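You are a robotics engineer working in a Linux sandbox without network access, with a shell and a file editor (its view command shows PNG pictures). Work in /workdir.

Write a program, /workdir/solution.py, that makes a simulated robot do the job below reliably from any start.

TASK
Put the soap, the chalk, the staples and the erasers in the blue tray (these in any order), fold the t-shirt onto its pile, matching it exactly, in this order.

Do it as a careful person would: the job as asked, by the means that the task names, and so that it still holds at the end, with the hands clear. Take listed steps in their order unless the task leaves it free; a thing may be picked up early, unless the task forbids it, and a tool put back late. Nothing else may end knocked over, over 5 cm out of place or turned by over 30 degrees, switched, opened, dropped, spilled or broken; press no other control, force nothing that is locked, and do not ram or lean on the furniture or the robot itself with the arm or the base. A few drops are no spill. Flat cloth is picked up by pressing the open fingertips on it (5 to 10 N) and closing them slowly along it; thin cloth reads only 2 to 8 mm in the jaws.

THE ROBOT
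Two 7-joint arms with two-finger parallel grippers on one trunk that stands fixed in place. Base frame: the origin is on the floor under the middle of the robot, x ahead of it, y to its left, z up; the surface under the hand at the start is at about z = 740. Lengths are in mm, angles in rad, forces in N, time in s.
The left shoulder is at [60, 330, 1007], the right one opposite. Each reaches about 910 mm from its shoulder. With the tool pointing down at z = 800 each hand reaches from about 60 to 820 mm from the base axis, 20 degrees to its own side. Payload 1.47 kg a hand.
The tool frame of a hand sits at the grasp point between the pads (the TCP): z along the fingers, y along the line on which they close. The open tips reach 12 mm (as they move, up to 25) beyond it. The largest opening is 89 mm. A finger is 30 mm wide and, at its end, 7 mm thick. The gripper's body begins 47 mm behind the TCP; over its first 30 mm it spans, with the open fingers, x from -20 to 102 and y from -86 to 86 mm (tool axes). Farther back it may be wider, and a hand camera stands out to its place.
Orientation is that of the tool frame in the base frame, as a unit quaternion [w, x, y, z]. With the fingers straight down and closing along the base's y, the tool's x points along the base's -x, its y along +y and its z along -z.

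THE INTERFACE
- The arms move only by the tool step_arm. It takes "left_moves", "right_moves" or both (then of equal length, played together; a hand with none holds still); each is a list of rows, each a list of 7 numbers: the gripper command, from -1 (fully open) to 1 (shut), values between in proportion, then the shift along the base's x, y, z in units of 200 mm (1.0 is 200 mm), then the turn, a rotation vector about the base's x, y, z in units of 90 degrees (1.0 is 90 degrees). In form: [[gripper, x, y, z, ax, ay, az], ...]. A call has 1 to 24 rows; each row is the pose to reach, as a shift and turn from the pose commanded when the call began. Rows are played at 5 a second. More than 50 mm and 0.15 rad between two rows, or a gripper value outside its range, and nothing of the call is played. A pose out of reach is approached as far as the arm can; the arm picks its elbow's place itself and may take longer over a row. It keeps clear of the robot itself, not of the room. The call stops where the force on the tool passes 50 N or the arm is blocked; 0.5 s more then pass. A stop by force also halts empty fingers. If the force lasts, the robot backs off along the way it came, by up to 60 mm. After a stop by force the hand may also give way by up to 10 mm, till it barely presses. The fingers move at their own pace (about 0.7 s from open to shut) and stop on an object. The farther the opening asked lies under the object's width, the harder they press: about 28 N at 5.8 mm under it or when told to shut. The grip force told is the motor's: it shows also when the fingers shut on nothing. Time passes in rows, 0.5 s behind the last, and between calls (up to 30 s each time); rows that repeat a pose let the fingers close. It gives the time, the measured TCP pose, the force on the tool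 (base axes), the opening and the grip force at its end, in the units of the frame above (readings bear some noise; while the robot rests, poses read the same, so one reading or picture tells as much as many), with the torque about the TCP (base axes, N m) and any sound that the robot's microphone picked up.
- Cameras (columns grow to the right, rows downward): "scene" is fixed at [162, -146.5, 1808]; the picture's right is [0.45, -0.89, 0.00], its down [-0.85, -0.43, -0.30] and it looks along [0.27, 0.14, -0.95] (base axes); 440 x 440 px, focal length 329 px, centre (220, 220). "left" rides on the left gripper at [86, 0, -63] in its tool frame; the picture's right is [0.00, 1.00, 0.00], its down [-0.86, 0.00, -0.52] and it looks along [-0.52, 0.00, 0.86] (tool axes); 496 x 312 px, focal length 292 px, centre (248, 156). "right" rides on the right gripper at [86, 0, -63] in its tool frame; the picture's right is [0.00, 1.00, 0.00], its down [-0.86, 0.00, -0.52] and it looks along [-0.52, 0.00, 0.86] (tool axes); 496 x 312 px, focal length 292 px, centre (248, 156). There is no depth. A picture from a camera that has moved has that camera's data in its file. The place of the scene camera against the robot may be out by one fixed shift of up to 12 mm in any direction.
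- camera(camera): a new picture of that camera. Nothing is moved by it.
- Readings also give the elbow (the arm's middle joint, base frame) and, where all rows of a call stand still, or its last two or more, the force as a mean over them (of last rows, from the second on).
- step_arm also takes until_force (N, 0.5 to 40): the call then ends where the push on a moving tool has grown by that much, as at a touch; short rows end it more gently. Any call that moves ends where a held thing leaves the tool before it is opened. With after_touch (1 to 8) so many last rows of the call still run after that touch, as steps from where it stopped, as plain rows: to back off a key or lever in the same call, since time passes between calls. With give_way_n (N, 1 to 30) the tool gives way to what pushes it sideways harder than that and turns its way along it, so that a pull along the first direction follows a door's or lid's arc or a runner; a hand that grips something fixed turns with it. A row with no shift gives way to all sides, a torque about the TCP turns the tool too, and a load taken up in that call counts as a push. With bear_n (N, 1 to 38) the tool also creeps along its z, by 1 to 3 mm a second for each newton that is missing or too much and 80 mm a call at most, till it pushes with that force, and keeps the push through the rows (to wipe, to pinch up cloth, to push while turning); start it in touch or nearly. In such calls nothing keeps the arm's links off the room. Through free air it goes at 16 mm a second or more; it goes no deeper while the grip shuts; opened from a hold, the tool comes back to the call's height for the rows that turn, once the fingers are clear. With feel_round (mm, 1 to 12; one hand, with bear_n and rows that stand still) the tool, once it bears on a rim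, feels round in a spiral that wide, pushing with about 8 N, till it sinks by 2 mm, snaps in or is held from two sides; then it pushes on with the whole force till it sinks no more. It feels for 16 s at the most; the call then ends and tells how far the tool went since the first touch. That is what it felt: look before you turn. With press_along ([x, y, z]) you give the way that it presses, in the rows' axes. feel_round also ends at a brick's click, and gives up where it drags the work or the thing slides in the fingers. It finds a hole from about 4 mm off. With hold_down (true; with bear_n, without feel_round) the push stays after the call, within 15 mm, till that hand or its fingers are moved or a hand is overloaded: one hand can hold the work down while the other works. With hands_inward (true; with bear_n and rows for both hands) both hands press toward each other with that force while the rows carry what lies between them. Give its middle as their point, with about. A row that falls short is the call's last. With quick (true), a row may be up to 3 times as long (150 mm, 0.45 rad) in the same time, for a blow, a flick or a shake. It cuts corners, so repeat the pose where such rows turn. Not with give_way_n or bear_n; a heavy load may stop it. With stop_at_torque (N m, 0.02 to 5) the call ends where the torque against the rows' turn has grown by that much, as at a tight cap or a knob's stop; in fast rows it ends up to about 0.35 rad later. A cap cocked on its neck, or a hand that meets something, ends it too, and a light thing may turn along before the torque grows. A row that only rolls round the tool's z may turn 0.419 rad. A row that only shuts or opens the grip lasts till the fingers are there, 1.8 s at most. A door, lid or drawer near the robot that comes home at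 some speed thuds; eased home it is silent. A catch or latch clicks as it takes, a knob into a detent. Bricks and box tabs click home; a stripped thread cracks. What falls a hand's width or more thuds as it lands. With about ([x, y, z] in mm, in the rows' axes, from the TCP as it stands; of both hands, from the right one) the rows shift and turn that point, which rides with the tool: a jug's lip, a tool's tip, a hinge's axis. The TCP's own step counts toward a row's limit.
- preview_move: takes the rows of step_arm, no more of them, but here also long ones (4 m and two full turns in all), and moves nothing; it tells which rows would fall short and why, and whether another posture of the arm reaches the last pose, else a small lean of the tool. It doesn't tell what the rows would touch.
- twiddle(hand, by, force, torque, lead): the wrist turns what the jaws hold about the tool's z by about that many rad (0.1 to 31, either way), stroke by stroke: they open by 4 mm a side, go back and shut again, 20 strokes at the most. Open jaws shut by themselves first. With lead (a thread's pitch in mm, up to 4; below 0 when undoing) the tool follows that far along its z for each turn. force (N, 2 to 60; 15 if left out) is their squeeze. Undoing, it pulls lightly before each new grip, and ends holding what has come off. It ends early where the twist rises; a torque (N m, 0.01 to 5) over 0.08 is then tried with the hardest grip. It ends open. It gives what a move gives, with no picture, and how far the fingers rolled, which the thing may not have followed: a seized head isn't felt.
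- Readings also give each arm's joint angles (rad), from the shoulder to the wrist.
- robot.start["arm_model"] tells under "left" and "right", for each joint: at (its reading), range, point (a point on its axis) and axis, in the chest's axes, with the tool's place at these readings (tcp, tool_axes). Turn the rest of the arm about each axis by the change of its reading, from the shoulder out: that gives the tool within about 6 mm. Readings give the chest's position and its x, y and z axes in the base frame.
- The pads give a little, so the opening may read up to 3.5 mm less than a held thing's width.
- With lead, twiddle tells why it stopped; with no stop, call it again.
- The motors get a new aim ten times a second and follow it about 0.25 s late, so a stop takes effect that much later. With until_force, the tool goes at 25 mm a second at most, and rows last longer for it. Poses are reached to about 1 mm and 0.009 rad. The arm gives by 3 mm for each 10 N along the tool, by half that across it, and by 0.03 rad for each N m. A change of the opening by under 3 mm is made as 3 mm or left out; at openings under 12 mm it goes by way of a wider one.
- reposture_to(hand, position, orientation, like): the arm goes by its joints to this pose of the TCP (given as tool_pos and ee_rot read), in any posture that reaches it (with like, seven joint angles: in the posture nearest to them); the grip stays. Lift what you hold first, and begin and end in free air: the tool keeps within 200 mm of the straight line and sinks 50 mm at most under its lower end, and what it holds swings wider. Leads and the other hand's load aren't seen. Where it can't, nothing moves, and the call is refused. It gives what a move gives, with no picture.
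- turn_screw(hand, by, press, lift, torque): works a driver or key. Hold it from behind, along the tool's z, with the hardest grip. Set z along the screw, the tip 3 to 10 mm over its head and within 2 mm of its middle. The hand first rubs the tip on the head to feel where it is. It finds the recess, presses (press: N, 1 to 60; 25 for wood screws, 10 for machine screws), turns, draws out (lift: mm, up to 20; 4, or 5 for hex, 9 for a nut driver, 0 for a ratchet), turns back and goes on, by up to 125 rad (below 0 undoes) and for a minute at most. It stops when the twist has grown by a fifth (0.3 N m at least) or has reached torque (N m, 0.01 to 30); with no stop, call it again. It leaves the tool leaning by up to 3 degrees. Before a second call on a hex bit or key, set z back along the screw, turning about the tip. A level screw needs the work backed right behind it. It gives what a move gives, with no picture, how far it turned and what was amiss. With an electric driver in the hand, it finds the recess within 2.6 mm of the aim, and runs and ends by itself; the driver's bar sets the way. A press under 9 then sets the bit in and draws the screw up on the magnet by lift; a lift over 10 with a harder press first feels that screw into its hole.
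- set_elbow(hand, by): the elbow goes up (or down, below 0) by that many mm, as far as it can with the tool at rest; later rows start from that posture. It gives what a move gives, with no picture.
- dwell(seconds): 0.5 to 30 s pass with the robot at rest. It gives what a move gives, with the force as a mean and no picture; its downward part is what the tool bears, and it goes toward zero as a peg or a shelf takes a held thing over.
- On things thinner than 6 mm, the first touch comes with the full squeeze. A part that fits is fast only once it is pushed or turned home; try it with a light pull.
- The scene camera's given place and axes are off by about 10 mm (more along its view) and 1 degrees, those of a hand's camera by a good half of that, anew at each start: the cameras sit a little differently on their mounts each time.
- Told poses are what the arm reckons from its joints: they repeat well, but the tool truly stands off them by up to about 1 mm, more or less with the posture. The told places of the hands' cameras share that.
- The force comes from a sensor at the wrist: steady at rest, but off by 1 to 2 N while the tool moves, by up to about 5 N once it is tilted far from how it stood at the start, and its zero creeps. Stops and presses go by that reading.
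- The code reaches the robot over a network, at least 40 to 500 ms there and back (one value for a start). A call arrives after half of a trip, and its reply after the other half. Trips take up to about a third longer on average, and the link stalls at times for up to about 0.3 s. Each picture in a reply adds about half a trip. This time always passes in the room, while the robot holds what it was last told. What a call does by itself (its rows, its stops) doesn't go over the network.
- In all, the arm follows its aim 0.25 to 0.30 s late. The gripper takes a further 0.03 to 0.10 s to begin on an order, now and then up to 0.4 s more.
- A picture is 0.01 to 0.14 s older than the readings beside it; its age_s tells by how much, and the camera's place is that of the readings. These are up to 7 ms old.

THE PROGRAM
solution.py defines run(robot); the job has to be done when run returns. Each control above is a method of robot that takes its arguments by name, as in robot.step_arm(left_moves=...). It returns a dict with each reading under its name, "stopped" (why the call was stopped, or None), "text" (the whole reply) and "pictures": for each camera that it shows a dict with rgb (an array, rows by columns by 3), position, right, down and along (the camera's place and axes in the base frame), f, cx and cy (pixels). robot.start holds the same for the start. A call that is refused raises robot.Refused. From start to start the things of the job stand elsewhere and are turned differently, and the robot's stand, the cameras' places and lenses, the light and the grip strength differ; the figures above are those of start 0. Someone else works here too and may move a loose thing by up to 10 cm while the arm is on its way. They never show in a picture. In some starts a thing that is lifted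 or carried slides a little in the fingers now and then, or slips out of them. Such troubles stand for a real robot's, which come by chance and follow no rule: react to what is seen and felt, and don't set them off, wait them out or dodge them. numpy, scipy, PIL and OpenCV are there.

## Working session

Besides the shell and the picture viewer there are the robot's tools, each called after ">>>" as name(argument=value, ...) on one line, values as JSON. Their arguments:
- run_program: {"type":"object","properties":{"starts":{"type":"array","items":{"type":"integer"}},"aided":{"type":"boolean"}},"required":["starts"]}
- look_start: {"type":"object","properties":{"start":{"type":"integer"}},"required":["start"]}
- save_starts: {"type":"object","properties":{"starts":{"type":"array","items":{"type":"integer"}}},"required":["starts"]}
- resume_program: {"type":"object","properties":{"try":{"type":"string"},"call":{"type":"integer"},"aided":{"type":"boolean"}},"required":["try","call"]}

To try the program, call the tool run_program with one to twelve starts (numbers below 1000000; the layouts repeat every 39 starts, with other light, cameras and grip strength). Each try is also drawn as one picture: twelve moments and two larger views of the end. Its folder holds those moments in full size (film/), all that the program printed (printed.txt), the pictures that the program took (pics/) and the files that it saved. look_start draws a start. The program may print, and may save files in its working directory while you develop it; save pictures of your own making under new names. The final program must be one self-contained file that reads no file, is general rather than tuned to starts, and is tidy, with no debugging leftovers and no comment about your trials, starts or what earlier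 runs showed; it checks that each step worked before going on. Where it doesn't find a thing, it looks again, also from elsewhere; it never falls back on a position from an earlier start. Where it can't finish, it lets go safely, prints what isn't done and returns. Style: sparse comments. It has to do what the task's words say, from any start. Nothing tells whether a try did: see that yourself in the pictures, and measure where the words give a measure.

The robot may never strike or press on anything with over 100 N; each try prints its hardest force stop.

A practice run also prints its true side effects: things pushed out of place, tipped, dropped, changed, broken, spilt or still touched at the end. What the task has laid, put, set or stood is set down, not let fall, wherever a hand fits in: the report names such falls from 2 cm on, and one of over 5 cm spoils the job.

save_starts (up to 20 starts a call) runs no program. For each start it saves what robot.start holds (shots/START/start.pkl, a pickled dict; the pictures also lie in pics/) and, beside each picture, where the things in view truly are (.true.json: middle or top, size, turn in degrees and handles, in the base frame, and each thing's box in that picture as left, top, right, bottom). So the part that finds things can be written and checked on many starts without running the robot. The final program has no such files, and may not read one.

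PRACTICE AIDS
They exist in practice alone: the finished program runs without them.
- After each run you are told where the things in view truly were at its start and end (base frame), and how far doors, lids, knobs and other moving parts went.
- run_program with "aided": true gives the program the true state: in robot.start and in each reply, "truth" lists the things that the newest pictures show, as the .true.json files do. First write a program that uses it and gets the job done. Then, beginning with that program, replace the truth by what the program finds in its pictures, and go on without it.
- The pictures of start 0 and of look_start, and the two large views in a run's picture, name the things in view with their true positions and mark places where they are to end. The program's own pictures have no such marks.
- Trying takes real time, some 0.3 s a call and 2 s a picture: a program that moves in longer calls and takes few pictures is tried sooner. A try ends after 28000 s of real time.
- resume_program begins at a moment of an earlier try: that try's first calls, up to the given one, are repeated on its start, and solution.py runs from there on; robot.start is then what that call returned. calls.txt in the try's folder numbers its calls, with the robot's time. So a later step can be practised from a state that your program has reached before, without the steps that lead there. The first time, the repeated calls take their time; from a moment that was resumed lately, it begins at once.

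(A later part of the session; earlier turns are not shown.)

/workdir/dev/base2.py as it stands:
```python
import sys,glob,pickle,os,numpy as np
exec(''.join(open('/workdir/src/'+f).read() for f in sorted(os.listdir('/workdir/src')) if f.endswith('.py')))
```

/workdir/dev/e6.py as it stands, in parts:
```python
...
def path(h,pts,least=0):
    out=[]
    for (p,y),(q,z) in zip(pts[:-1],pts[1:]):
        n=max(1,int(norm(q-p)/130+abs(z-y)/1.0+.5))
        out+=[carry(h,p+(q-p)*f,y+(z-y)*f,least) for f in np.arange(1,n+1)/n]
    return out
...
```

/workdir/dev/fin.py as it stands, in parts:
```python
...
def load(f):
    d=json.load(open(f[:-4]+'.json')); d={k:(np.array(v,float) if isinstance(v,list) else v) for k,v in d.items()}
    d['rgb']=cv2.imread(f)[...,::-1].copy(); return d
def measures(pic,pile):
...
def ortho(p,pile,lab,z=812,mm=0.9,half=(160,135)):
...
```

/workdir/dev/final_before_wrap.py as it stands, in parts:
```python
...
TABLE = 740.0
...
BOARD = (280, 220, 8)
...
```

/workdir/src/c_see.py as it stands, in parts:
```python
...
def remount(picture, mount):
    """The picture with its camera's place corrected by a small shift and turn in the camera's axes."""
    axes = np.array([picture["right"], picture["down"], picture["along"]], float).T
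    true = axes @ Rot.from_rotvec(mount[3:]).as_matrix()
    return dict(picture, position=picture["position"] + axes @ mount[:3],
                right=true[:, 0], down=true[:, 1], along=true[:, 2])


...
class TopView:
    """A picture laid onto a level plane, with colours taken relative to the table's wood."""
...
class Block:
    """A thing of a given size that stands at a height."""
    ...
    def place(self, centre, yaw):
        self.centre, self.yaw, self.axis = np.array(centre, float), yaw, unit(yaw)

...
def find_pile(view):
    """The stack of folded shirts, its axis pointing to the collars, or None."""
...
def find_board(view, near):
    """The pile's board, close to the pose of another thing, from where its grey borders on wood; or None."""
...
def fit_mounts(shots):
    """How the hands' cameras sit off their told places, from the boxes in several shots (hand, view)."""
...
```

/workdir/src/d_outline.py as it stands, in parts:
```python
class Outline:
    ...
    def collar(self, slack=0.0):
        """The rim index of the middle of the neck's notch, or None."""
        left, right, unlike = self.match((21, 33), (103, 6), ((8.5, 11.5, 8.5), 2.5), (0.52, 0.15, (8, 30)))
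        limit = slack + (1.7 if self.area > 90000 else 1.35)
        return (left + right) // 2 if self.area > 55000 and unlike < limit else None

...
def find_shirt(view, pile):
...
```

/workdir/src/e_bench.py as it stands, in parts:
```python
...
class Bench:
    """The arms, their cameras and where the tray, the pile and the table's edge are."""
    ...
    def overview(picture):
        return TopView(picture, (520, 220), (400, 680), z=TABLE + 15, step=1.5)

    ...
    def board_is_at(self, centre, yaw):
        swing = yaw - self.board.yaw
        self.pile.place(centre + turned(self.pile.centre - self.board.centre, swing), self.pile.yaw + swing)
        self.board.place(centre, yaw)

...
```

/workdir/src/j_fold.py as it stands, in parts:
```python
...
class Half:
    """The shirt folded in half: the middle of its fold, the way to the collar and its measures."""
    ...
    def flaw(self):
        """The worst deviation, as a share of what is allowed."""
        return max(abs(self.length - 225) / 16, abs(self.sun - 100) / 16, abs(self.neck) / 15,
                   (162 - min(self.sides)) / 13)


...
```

```bash
cd /workdir && cat > /tmp/a789.py <<'EOF'
import sys; sys.argv=['x']
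exec(open('/workdir/dev/fin.py').read().split("VERB=")[0])
run='/workdir/runs/025_start789'
fs=[f for f in sorted(glob.glob(run+'/pics/*.png')) if not os.path.basename(f).startswith('000')]
P={int(os.path.basename(f)[:3]):load(f) for f in fs}
hand=lambda f:'left' if 'left' in f else 'right'
m=fit_mounts([(hand(f),Bench.overview(load(f))) for f in fs[:7]])
R=lambda n:remount(P[n],m['left'])
b=Bench.__new__(Bench)
print(P[99]['position'])
v=Bench.overview(R(99)); pile=find_pile(v); board=find_board(v,pile); b.pile,b.board=pile,board; pile.place(pile.centre,board.yaw+.015); home=copy(board)
print(pile.centre,board.centre,board.yaw)
ims=[]
for nb,nc in ((353,369),(482,497),(795,811),(838,840)):
    v=Bench.overview(R(nb)); c=find_board(v,Block(P[nb]['position'][:2],home.yaw+.4,BOARD,TABLE)) or find_board(v,home)
    b.board_is_at(c.centre,c.yaw); print(nb,c.centre.round(),round(c.yaw,2),nc,P[nc]['position'].round(),measures(R(nc),b.pile)); ims.append(ortho(R(nc),b.pile,str(nc)))
cv2.imwrite('/workdir/v/a789.png',np.hstack(ims))
for n in (195,333,355,462,484,635,777,797):
    p=R(n); sh=find_shirt(TopView(p,p['position'][:2],450),None if n in(195,333,462,635,777) else None)
    col=sh.collar(); h=Half(sh,sh.collar(1.0))
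    print(n,'collar',col,'len %.0f sun %.0f neck %.0f sides %s flaw %.2f'%(h.length,h.sun,h.neck,np.round(h.sides),h.flaw()))
EOF
python3 /tmp/a789.py; grep -n "PATIENCE" src/*.py; grep -n "def look_at_shirt" -A22 src/*.py; awk 'NR%40==0' runs/025_start789/calls.txt | cut -c1-100
```

```text
[ 471.   665.9 1241.6]
[470.80512371 670.51593088] [469.57154777 673.36412189] 0.04048154580062844
353 [430. 491.] 0.77 369 [ 433.  489. 1192.] oh(far,L,near,R) [10. -2. 42.  2.] sun [12. -6.] tw 0.03 misfit 3.20 creases 0.75
482 [431. 483.] 0.79 497 [ 433.  481. 1193.] oh(far,L,near,R) [ 2. -2. 17. -2.] sun [-10.   0.] tw 0.01 misfit 1.29 creases 0.46
795 [433. 483.] 0.79 811 [ 435.  482. 1192.] oh(far,L,near,R) [ 5. -4.  1.  1.] sun [6. 4.] tw -0.02 misfit 0.35 creases 0.89
838 [469. 675.] 0.06 840 [ 470.  671. 1192.] oh(far,L,near,R) [ 6. -2. -3.  3.] sun [6. 4.] tw 0.02 misfit 0.44 creases 1.96
195 collar 408 len 225 sun 103 neck -2 sides [165. 149.] flaw 1.01
333 collar 430 len 242 sun 116 neck 3 sides [148. 164.] flaw 1.09
355 collar 433 len 243 sun 116 neck 4 sides [150. 162.] flaw 1.11
462 collar 425 len 229 sun 99 neck -7 sides [168. 160.] flaw 0.49
484 collar 423 len 230 sun 99 neck -8 sides [167. 159.] flaw 0.55
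635 collar 397 len 223 sun 96 neck -1 sides [161. 142.] flaw 1.57
777 collar 428 len 226 sun 100 neck -7 sides [159. 161.] flaw 0.48
797 collar 429 len 226 sun 100 neck -7 sides [159. 161.] flaw 0.50
src/a_head.py:20:PATIENCE = 2600.0  # s after which the shirt is given up
src/h_spread.py:121:    while bench.arms.state["time"] < PATIENCE:
src/j_fold.py:161:        if laid and bench.arms.state["time"] > PATIENCE - 600:
src/g_hold.py:13:def look_at_shirt(bench, centre=None):
src/g_hold.py-14-    home = work_centre(bench)
src/g_hold.py-15-    centre, shirt = home if centre is None else centre, None
src/g_hold.py-16-    for z, shift in ((1320, (-60, -200)), (1380, (-60, 200)), (1380, (150, 0))):
src/g_hold.py-17-        view = TopView(bench.look_down(centre, z), centre, 420)
src/g_hold.py-18-        seen = find_shirt(view, bench.pile)
src/g_hold.py-19-        if seen and not view.is_cut(seen.cloth):
src/g_hold.py-20-            return seen
src/g_hold.py-21-        shirt = seen or shirt
src/g_hold.py-22-        centre = (seen.points.min(0) + seen.points.max(0)) / 2 - [40, 0] if seen else home + shift
src/g_hold.py-23-    if not shirt:
src/g_hold.py-24-        raise Failed("the t-shirt is not to be seen")
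src/g_hold.py-25-    return shirt
src/g_hold.py-26-
src/g_hold.py-27-
src/g_hold.py-28-def is_free(bench, xy, yaw, width=PINCH_WIDTH):
src/g_hold.py-29-    """Whether open fingers can come down on the table here."""
src/g_hold.py-30-    pads = cuboid(xy, yaw, (30, width + 16, 0), TABLE)
src/g_hold.py-31-    pads = np.vstack([pads[:4], (pads[:4] + np.roll(pads[:4], 1, 0)) / 2])
src/g_hold.py-32-    return (bench.tray.beyond(pads).min() > 6 and bench.pile.beyond(pads).min() > 12
src/g_hold.py-33-            and pads[:, 0].min() > bench.edge - 8)
src/g_hold.py-34-
src/g_hold.py-35-
40 83.3 s step_arm
80 150.8 s step_arm
120 254.8 s step_arm
160 358.2 s camera
200 455.4 s step_arm
240 565.0 s step_arm
280 684.1 s step_arm
320 793.9 s step_arm
360 892.5 s step_arm
400 1020.6 s step_arm
440 1125.9 s reposture_to
480 1224.6 s step_arm
520 1343.1 s step_arm
560 1450.8 s step_arm
600 1552.5 s camera
640 1671.6 s camera
680 1788.1 s step_arm
720 1895.0 s reposture_to
760 1998.5 s step_arm
```

View /workdir/v/a789.png

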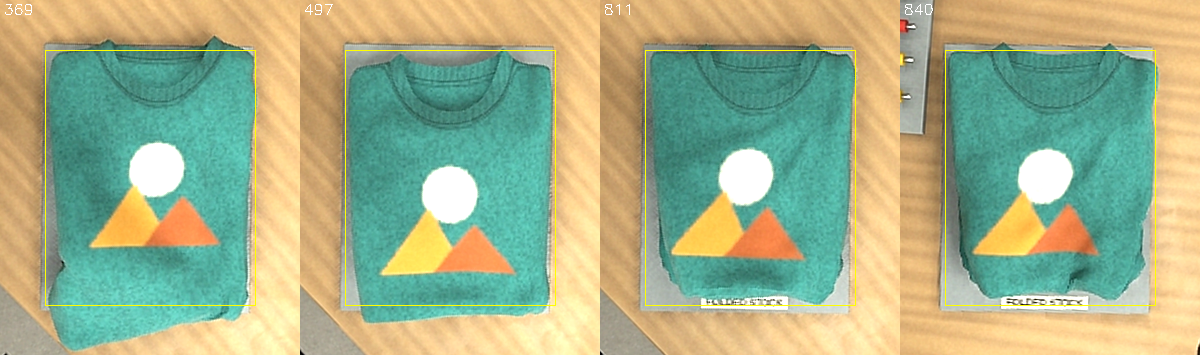

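```bash
cd /workdir && python3 dev/fin.py v/f25.png runs/025_* 2>&1 | cut -c1-130; for r in runs/025_*; do echo $r $(cat $r/printed.txt | head -2) $(ls $r/pics | grep png | grep -v '^000' | head -22 | cut -c1-3 | tr '\n' ' '); done; python3 - <<'EOF'
import glob,cv2,numpy as np,os
rows=[]
for r in sorted(glob.glob('/workdir/runs/025_*')):
    fs=[f for f in sorted(glob.glob(r+'/pics/*.png')) if not os.path.basename(f).startswith('000')][7:19]
    ims=[cv2.resize(cv2.imread(f),None,fx=.32,fy=.32,interpolation=cv2.INTER_AREA) for f in fs]
    cv2.putText(ims[0],r[-3:],(3,14),0,.5,(255,255,255),2)
    rows.append(np.hstack(ims))
cv2.imwrite('/workdir/v/box25.png',np.vstack(rows))
EOF
```

```text
start781 096 home [427. 596.] -0.01
   223 check oh(far,L,near,R) [11.  1. 10.  2.] sun [-5. -1.] tw -0.01 misfit 0.86 creases 0.47
   254 check oh(far,L,near,R) [11.  2.  7.  0.] sun [-5.  2.] tw 0.01 misfit 0.87 creases 0.43
start783 109 home [562. 507.] -0.06
   210 check oh(far,L,near,R) [ 8. -2. -3. -1.] sun [3. 8.] tw -0.10 misfit 0.74 creases 0.97
   241 check oh(far,L,near,R) [ 7.  2. -4. -1.] sun [3. 9.] tw -0.10 misfit 0.72 creases 0.57
start787 108 home [533. 522.] -0.08
   211 check oh(far,L,near,R) [1. 2. 3. 0.] sun [-2. -4.] tw 0.00 misfit 0.26 creases 0.58
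   243 check oh(far,L,near,R) [1. 3. 3. 1.] sun [-1. -4.] tw -0.01 misfit 0.22 creases 0.77
start791 099 home [433. 678.] -0.01
   193 check oh(far,L,near,R) [7. 4. 1. 1.] sun [ 1. -3.] tw -0.01 misfit 0.53 creases 1.04
   431 check oh(far,L,near,R) [11. -4.  6.  2.] sun [ 1. -2.] tw 0.02 misfit 0.87 creases 0.53
   462 check oh(far,L,near,R) [ 9. -1.  4.  0.] sun [-0.  1.] tw 0.01 misfit 0.72 creases 0.96
start794 093 home [399. 567.] -0.03
   199 check oh(far,L,near,R) [ 3. -1. -4.  5.] sun [ 2. -3.] tw -0.08 misfit 0.57 creases 0.97
   230 check oh(far,L,near,R) [ 3.  0. -6.  6.] sun [ 4. -3.] tw -0.09 misfit 0.61 creases 1.08
start795 122 home [385. 510.] -0.1
   219 check oh(far,L,near,R) [3. 1. 8. 4.] sun [-1.  3.] tw 0.06 misfit 0.63 creases 0.69
   252 check oh(far,L,near,R) [1. 3. 7. 2.] sun [-3.  7.] tw 0.03 misfit 0.51 creases 0.79
start798 095 home [452. 551.] -0.06
   199 check oh(far,L,near,R) [0. 3. 2. 4.] sun [5. 6.] tw 0.02 misfit 0.34 creases 0.55
   230 check oh(far,L,near,R) [-0.  6.  0.  2.] sun [3. 8.] tw 0.00 misfit 0.46 creases 0.49
start805 116 home [451. 528.] 0.02
   216 check oh(far,L,near,R) [ 6. -7.  9.  4.] sun [-0.  1.] tw 0.04 misfit 0.69 creases 0.57
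   249 check oh(far,L,near,R) [ 5. -6.  6.  5.] sun [-0.  1.] tw 0.03 misfit 0.49 creases 0.94
start807 093 home [558. 502.] 0.02
   198 check oh(far,L,near,R) [ 8. -7.  8.  5.] sun [ 2. -3.] tw -0.02 misfit 0.61 creases 0.82
   229 check oh(far,L,near,R) [ 5. -7.  5.  8.] sun [-1. -6.] tw -0.05 misfit 0.60 creases 1.26
start812 094 home [556. 508.] 0.09
   198 check oh(far,L,near,R) [6. 5. 3. 8.] sun [ 2. -1.] tw -0.04 misfit 0.64 creases 0.97
   228 check oh(far,L,near,R) [6. 3. 0. 9.] sun [ 2. -1.] tw -0.04 misfit 0.69 creases 1.21
start815 110 home [578. 451.] 0.0
   213 check oh(far,L,near,R) [ 9. -2.  2. -2.] sun [ 0. -3.] tw -0.07 misfit 0.71 creases 0.46
   243 check oh(far,L,near,R) [ 8.  1.  0. -3.] sun [-1. -1.] tw -0.08 misfit 0.62 creases 0.58
runs/025_start781 005 008 010 013 015 019 022 026 031 037 046 052 062 069 081 087 093 096 098 113 125 127
runs/025_start783 005 008 010 013 015 019 022 026 028 033 040 049 055 064 070 080 089 094 100 106 109 111
runs/025_start787 005 008 010 013 015 019 022 026 031 038 040 045 052 061 067 076 082 092 098 105 108 110
runs/025_start789 Not done: folding the t-shirt onto its pile (the t-shirt lies on its pile but does not match it). 005 008 010 013 015 019 022 026 031 037 047 054 066 072 084 090 096 099 101 113 127 129
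runs/025_start791 005 008 010 013 015 019 022 026 028 033 040 050 056 065 072 084 090 096 099 101 116 129
runs/025_start794 005 008 010 013 015 019 022 026 031 037 046 052 061 068 078 084 090 093 095 111 113 124
runs/025_start795 005 008 010 013 015 019 022 026 028 030 036 042 050 057 065 074 079 088 093 099 107 113
runs/025_start798 005 008 010 013 015 019 022 026 031 037 046 052 061 067 081 087 093 095 098 113 124 137
runs/025_start805 005 008 010 013 015 019 022 026 028 031 033 038 045 054 060 069 075 085 091 094 102 108
runs/025_start807 005 008 010 013 015 019 022 026 031 037 046 052 061 068 078 084 090 093 095 109 111 122
runs/025_start812 005 008 010 013 015 019 022 026 028 033 039 048 054 063 069 079 085 091 094 096 108 119
runs/025_start815 005 008 010 013 015 019 024 029 034 040 049 055 064 071 079 088 091 096 102 108 110 112
```

View /workdir/v/box25.png

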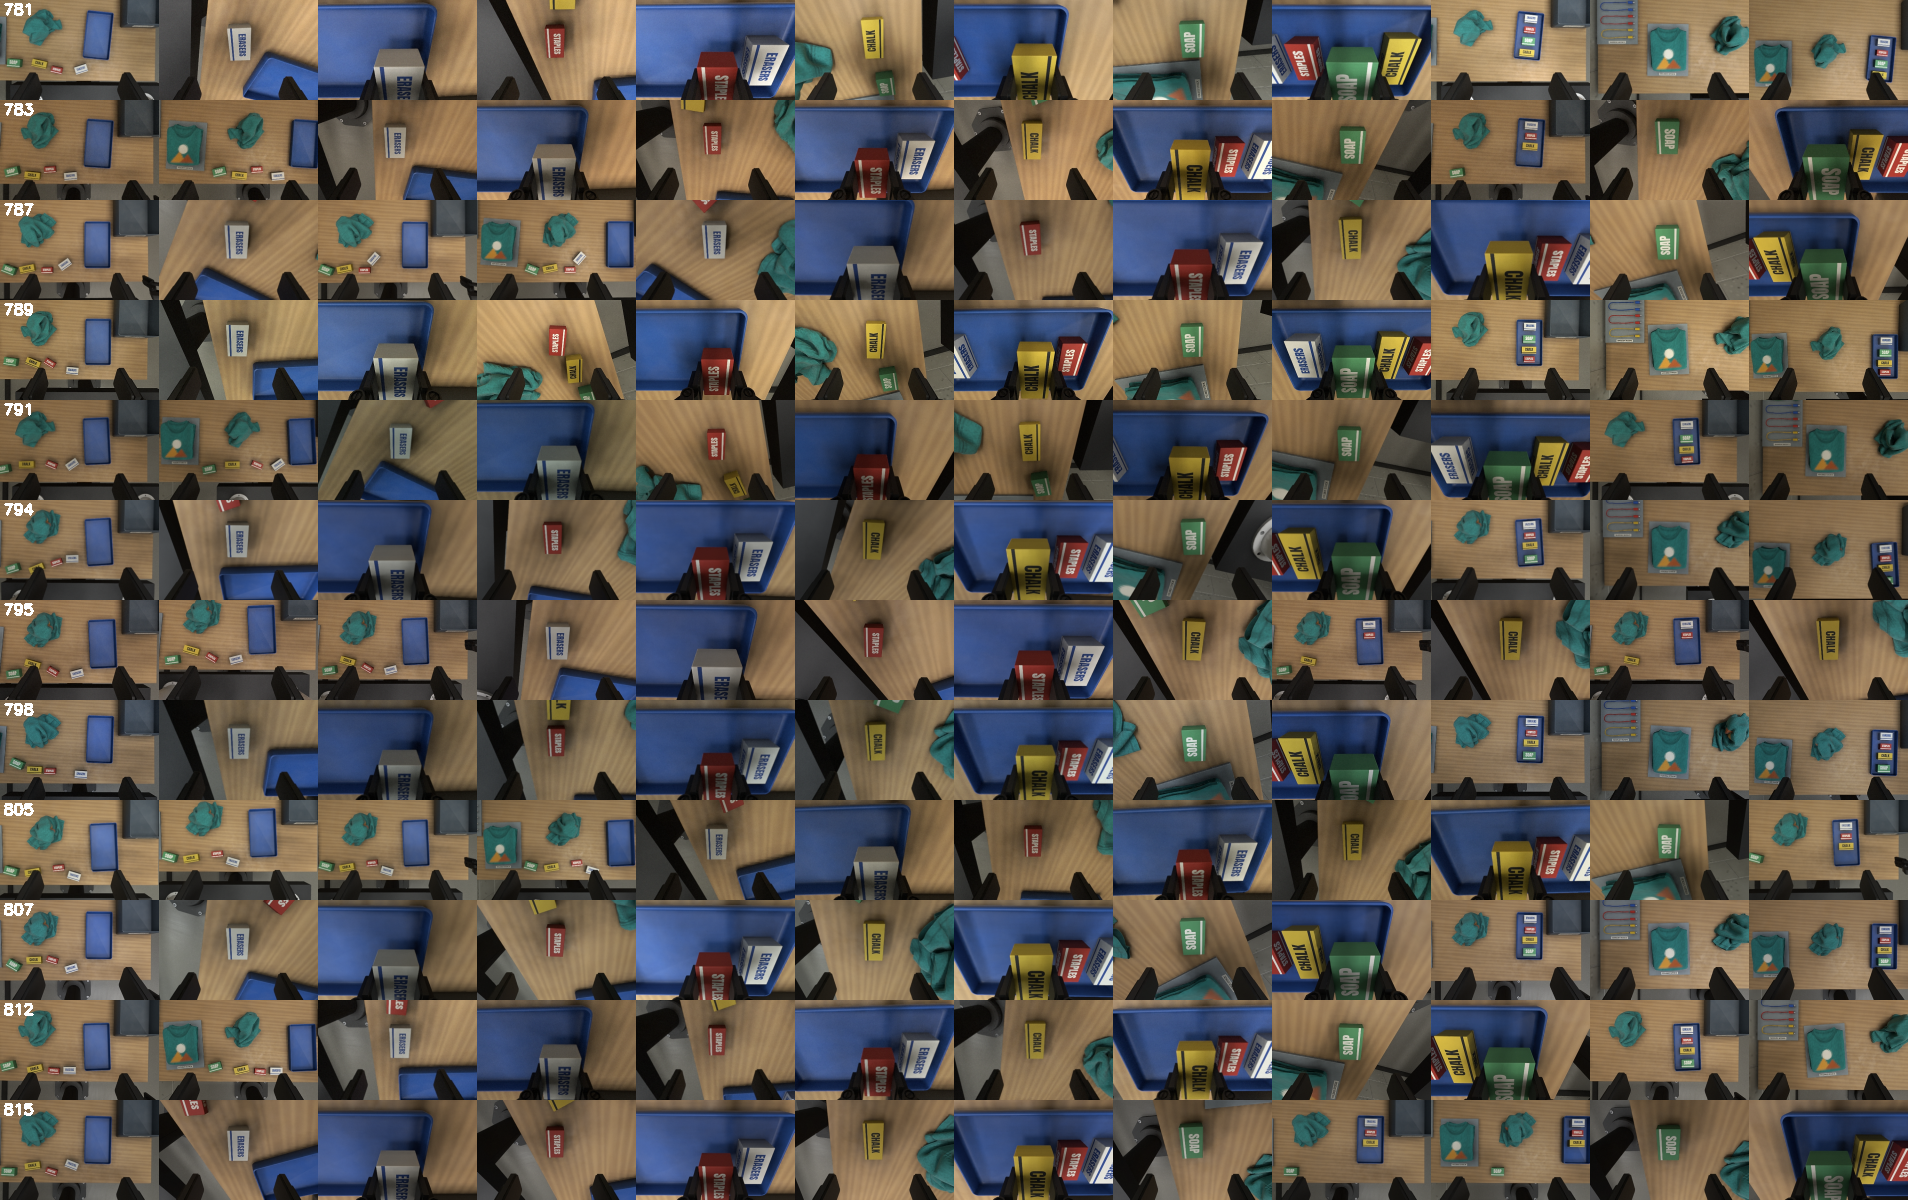

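View /workdir/v/f25_rej.png

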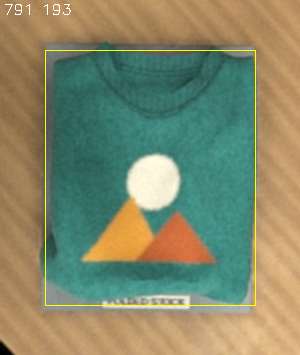

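```bash
cd /workdir && sed -n 60,188p src/f_boxes.py; for x in "783 79 95" "787 30 46" "795 64 94" "805 84 103" "815 78 97"; do set -- $x; echo == $1; grep -v '^ *$' runs/025_start$1/calls.txt | head -3 >/dev/null; ls runs/025_start$1/pics | grep png | awk -v a=$2 -v b=$3 '{n=substr($0,1,3)+0; if(n>=a&&n<=b) printf "%s ",$0}'; echo; awk -v a=$2 -v b=$3 '$1>=a-8&&$1<=b-6{printf "%s:%s:%s  ",$1,$2,$4}' runs/025_start$1/calls.txt; echo; done
```

```text
        if (way[0].corners()[:, 0].min() > bench.edge + 22 and finger_room(way[0], taken) > 32
                and all(place.beyond(taken).min() > clearance for place in way)):
            return way[0].centre
    return None


def drag_box(arms, hand, box, place):
    """Slides the box with the shut fingertips pressed on its top."""
    top = at(box.centre, TABLE + box.size[2])
    arms.go({hand: [(top + [0, 0, 22], None, 0)]}, pause=3)
    arms.go({hand: [(top - [0, 0, 8],)]}, until_force=3)
    arms.go({hand: [(arms.tip(hand) + at(place - box.centre, 0),)]}, step=7, bear_n=6)
    arms.rise([hand], TABLE + 100)
    box.place(place, box.yaw)


def take_box(bench, hand, name, box, slot):
    """Grips the box, following it if it is moved meanwhile. Returns it as last seen, or None."""
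    arms, drags = bench.arms, 0
    for _ in range(7):
        grasp = box_grasp(hand, box, slot, bench.tray)
        if not grasp:
            return None
        yaw, _, tilt = grasp
        turn = orient(yaw, tilt)
        goal = at(box.centre, TABLE + 7 + 15 * np.sin(tilt))
        if not arms.go({hand: [(goal - turn.apply([0, 0, 100]), turn, 89)]}, pause=3 if drags else 0):
            return None
        arms.ease([hand])
        view = close_look(bench, hand, box.centre)
        seen = find_box(view, name)
        if not seen:
            arms.go({hand: [(at(box.centre, TABLE + 240), orient(yaw, 0.15))]})
            box = find_box(close_look(bench, hand, box.centre), name)
            if not box:
                return None
            continue
        moved, box = norm(seen.centre - box.centre) > 25 or abs(np.sin(seen.yaw - box.yaw)) > 0.3, seen
        if moved:
            continue
        place = roomier_place(bench, view, box) if drags < 3 else None
        if place is not None:
            drag_box(arms, hand, box, place)
            drags += 1
            continue
        turn = orient(nearest_half_turn(box.yaw, yaw), tilt)
        goal = at(box.centre, goal[2])
        arms.go({hand: [(goal - turn.apply([0, 0, box.size[2] + 8]), turn, box.size[1] + 24)]})
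        if arms.go({hand: [(goal,)]}, until_force=8):
            arms.grip([hand], 0)
            if abs(arms.opening(hand) - box.size[1]) < 6:
                return box
            arms.grip([hand], max(box.size[1], arms.opening(hand)) + 20)
        break
    return None


def set_down(arms, hand, z, width):
    arms.go({hand: [(at(arms.tip(hand), z),)]}, until_force=5)
    arms.grip([hand], width + 10)
    arms.rise([hand], TABLE + 110)


def stow_box(bench, name, box, others):
    """Carries one box, low over the table, into the tray. Returns where it was left there, or None."""
    arms, tray = bench.arms, bench.tray
    slots = {h: free_slot(tray, box, others, -SIDE[h]) for h in HANDS}
    grasps = {h: box_grasp(h, box, slots[h], tray) for h in HANDS}
    able = [h for h in HANDS if grasps[h]]
    if not able:
        raise Failed(f"the {name} is out of reach")
    reach = {h: max(radius(h, box.centre), radius(h, slots[h])) for h in able}
    hand = min(able, key=lambda h: grasps[h][2] + (reach[h] + 60 * SIDE[h]) / 1000)
    slot = slots[hand]
    bench.park("left" if hand == "right" else "right")
    arms.go({hand: [upright(hand, at((arms.tip(hand)[:2] + box.centre) / 2, 940), grasps[hand][0] / 2)]})
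    box = take_box(bench, hand, name, box, slot)
    if not box:
        arms.rise([hand], TABLE + 150)
        return None
    start, take = arms.tip(hand), arms.turn[hand]
    _, yaw, tilt = box_grasp(hand, box, slot, tray) or grasps[hand]
    z = CARRY_HEIGHT + start[2] - TABLE - 7
    corner = (start[0], min(start[1], slot[1] + 130))
    carried = arms.go({hand: [(at(start, z),), (at(corner, z),), (at(slot, z), orient(yaw, tilt))]})
    if arms.opening(hand) < box.size[1] - 8:
        arms.rise([hand], TABLE + 150)
        return None
    view = TopView(bench.picture(hand), slot, 150, z=TABLE + 4, step=1.0)
    if not carried or (view.colour("wood") & view.area_of(tray.corners(-12)[:4])).sum() > 600:
        arms.go({hand: [(at(corner, z), take), (at(start, z),)]})
        set_down(arms, hand, start[2] - 2, box.size[1])
        return None
    set_down(arms, hand, start[2] + 1, box.size[1])
    box.centre, box.yaw = slot, yaw
    return box


def look_for_boxes(bench):
    tray = bench.tray
    row = np.array([bench.edge + 190, tray.centre[1]])
    boxes = {}
    for shift in ((0, 110), (0, 380), (-90, 60), (-90, 330), (150, 200), (0, 560)):
        view = bench.overview(bench.look_down(row + shift, 1300))
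        bench.tray = find_tray(view) or bench.tray
        boxes.update({name: find_box(view, name) for name in BOXES if not boxes.get(name)})
        if all(boxes.values()):
            break
    return {name: box for name, box in boxes.items() if box}


def stow_boxes(bench):
    for attempt in count():
        boxes = look_for_boxes(bench)
        stowed = {name: box for name, box in boxes.items() if in_tray(bench.tray, box)}
        outside = sorted(set(boxes) - set(stowed), key=lambda name: boxes[name].centre[1])
        if not outside:
            break
        if attempt == 12:
            raise Failed(f"still outside: {', '.join(outside)}")
        for name in outside:
            placed = stow_box(bench, name, boxes[name], list(stowed.values()))
            if not placed:
                break
            stowed[name] = placed
    for name in sorted(set(BOXES) - set(stowed)):
        print(f"Not done: the {name} box is not to be seen.")


== 783
080_left.png 089_left.png 094_right.png 
71:133.7:step_arm  72:136.6:step_arm  73:139.6:step_arm  74:139.8:camera  75:141.4:step_arm  76:144.3:step_arm  77:146.2:step_arm  78:149.1:step_arm  79:149.3:camera  80:151.7:step_arm  81:152.8:step_arm  82:153.9:step_arm  83:157.5:step_arm  84:157.7:camera  85:162.4:step_arm  86:162.6:camera  87:166.1:step_arm  88:166.3:camera  89:169.6:step_arm  
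== 787
031_right.png 038_left.png 040_left.png 045_right.png 
22:55.4:step_arm  23:57.8:step_arm  24:58.0:camera  25:59.5:step_arm  26:61.6:step_arm  27:63.0:step_arm  28:67.7:step_arm  29:67.9:camera  30:70.6:step_arm  31:70.9:camera  32:74.4:step_arm  33:76.6:step_arm  34:79.2:step_arm  35:79.4:camera  36:80.8:step_arm  37:83.1:step_arm  38:85.0:step_arm  39:87.8:step_arm  40:88.0:camera  
== 795
065_right.png 074_left.png 079_right.png 088_left.png 093_right.png 
56:97.9:step_arm  57:99.0:step_arm  58:102.4:step_arm  59:102.5:camera  60:106.2:step_arm  61:109.0:step_arm  62:111.0:step_arm  63:111.1:camera  64:112.9:step_arm  65:114.8:step_arm  66:116.0:step_arm  67:117.2:step_arm  68:118.5:step_arm  69:121.8:step_arm  70:121.9:camera  71:126.5:step_arm  72:129.0:step_arm  73:130.8:step_arm  74:130.9:camera  75:132.7:step_arm  76:134.6:step_arm  77:136.3:step_arm  78:138.9:step_arm  79:139.0:camera  80:141.5:step_arm  81:142.5:step_arm  82:143.7:step_arm  83:145.5:step_arm  84:148.2:step_arm  85:151.0:step_arm  86:151.1:camera  87:152.9:step_arm  88:154.9:step_arm  
== 805
085_left.png 091_left.png 094_left.png 102_left.png 
76:149.1:step_arm  77:151.3:step_arm  78:153.4:step_arm  79:155.1:reposture_to  80:156.2:step_arm  81:156.4:camera  82:157.9:step_arm  83:160.2:step_arm  84:162.2:step_arm  85:165.7:step_arm  86:165.9:camera  87:168.7:step_arm  88:170.1:step_arm  89:171.6:step_arm  90:175.1:step_arm  91:175.4:camera  92:180.3:step_arm  93:180.6:camera  94:184.4:step_arm  95:184.7:camera  96:188.0:step_arm  97:190.1:step_arm  
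== 815
079_right.png 088_left.png 091_left.png 096_right.png 
70:129.1:step_arm  71:129.2:camera  72:132.1:step_arm  73:134.2:step_arm  74:136.3:step_arm  75:136.4:camera  76:137.8:step_arm  77:139.9:step_arm  78:141.8:step_arm  79:144.9:step_arm  80:145.0:camera  81:147.6:step_arm  82:148.7:step_arm  83:150.0:step_arm  84:154.5:step_arm  85:154.6:camera  86:158.7:step_arm  87:158.8:camera  88:161.7:step_arm  89:161.8:camera  90:165.4:step_arm  91:166.6:step_arm  
```

```bash
cd /workdir && python3 - <<'EOF'
import glob,os,cv2,numpy as np
rows=[]
for s,pairs in {783:[(80,89)],787:[(31,38)],795:[(65,74),(79,88)],805:[(85,91)],815:[(79,88)]}.items():
    r=f'runs/025_start{s}'
    fs=[f for f in sorted(glob.glob(r+'/pics/*.png')) if not os.path.basename(f).startswith('000')]
    ns=[int(os.path.basename(f)[:3]) for f in fs]
    L=[l.split() for l in open(r+'/calls.txt') if l.strip() and l.split()[0].isdigit()]
    cams=[i for i,l in enumerate(L) if l[3]=='camera']
    for a,b in pairs:
        i,j=cams[ns.index(a)],cams[ns.index(b)]
        print(s,a,b,[round(float(L[k][1])-float(L[k-1][1]),1) for k in range(i+1,j)])
        k0=max(k for k in range(ns.index(a)) if __import__('json').load(open(fs[k][:-4]+'.json'))['position'][2]>1200)
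        ims=[cv2.imread(fs[k]) for k in (k0,ns.index(a),ns.index(b))]
        cv2.putText(ims[0],f'{s}',(3,20),0,.7,(255,255,255),2)
        rows.append(cv2.resize(np.hstack(ims),None,fx=.62,fy=.62,interpolation=cv2.INTER_AREA))
cv2.imwrite('v/repick.png',np.vstack([np.hstack(rows[i:i+2]) for i in (0,2,4)]))
EOF
```

```text
783 80 89 [1.3, 2.1, 1.6, 1.5, 2.3, 4.1]
787 31 38 [1.5, 2.1, 1.4, 4.7]
795 65 74 [1.2, 1.9, 1.7, 1.4, 1.1, 3.4]
795 79 88 [1.8, 1.9, 1.2, 1.2, 1.3, 3.3]
805 85 91 [1.4, 2.1, 1.6, 4.7]
815 79 88 [2.0, 2.3, 1.5, 1.5, 2.3, 4.7]
```

View /workdir/v/repick.png

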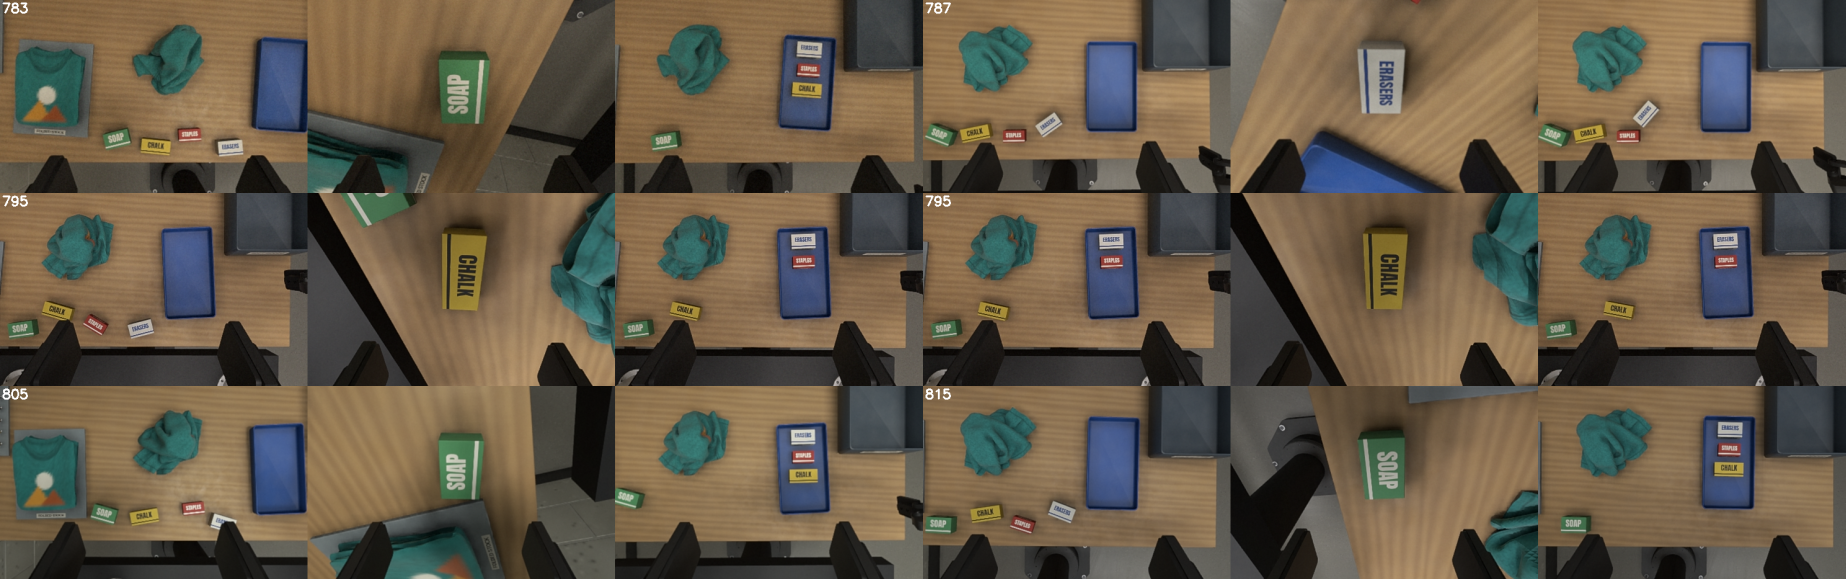

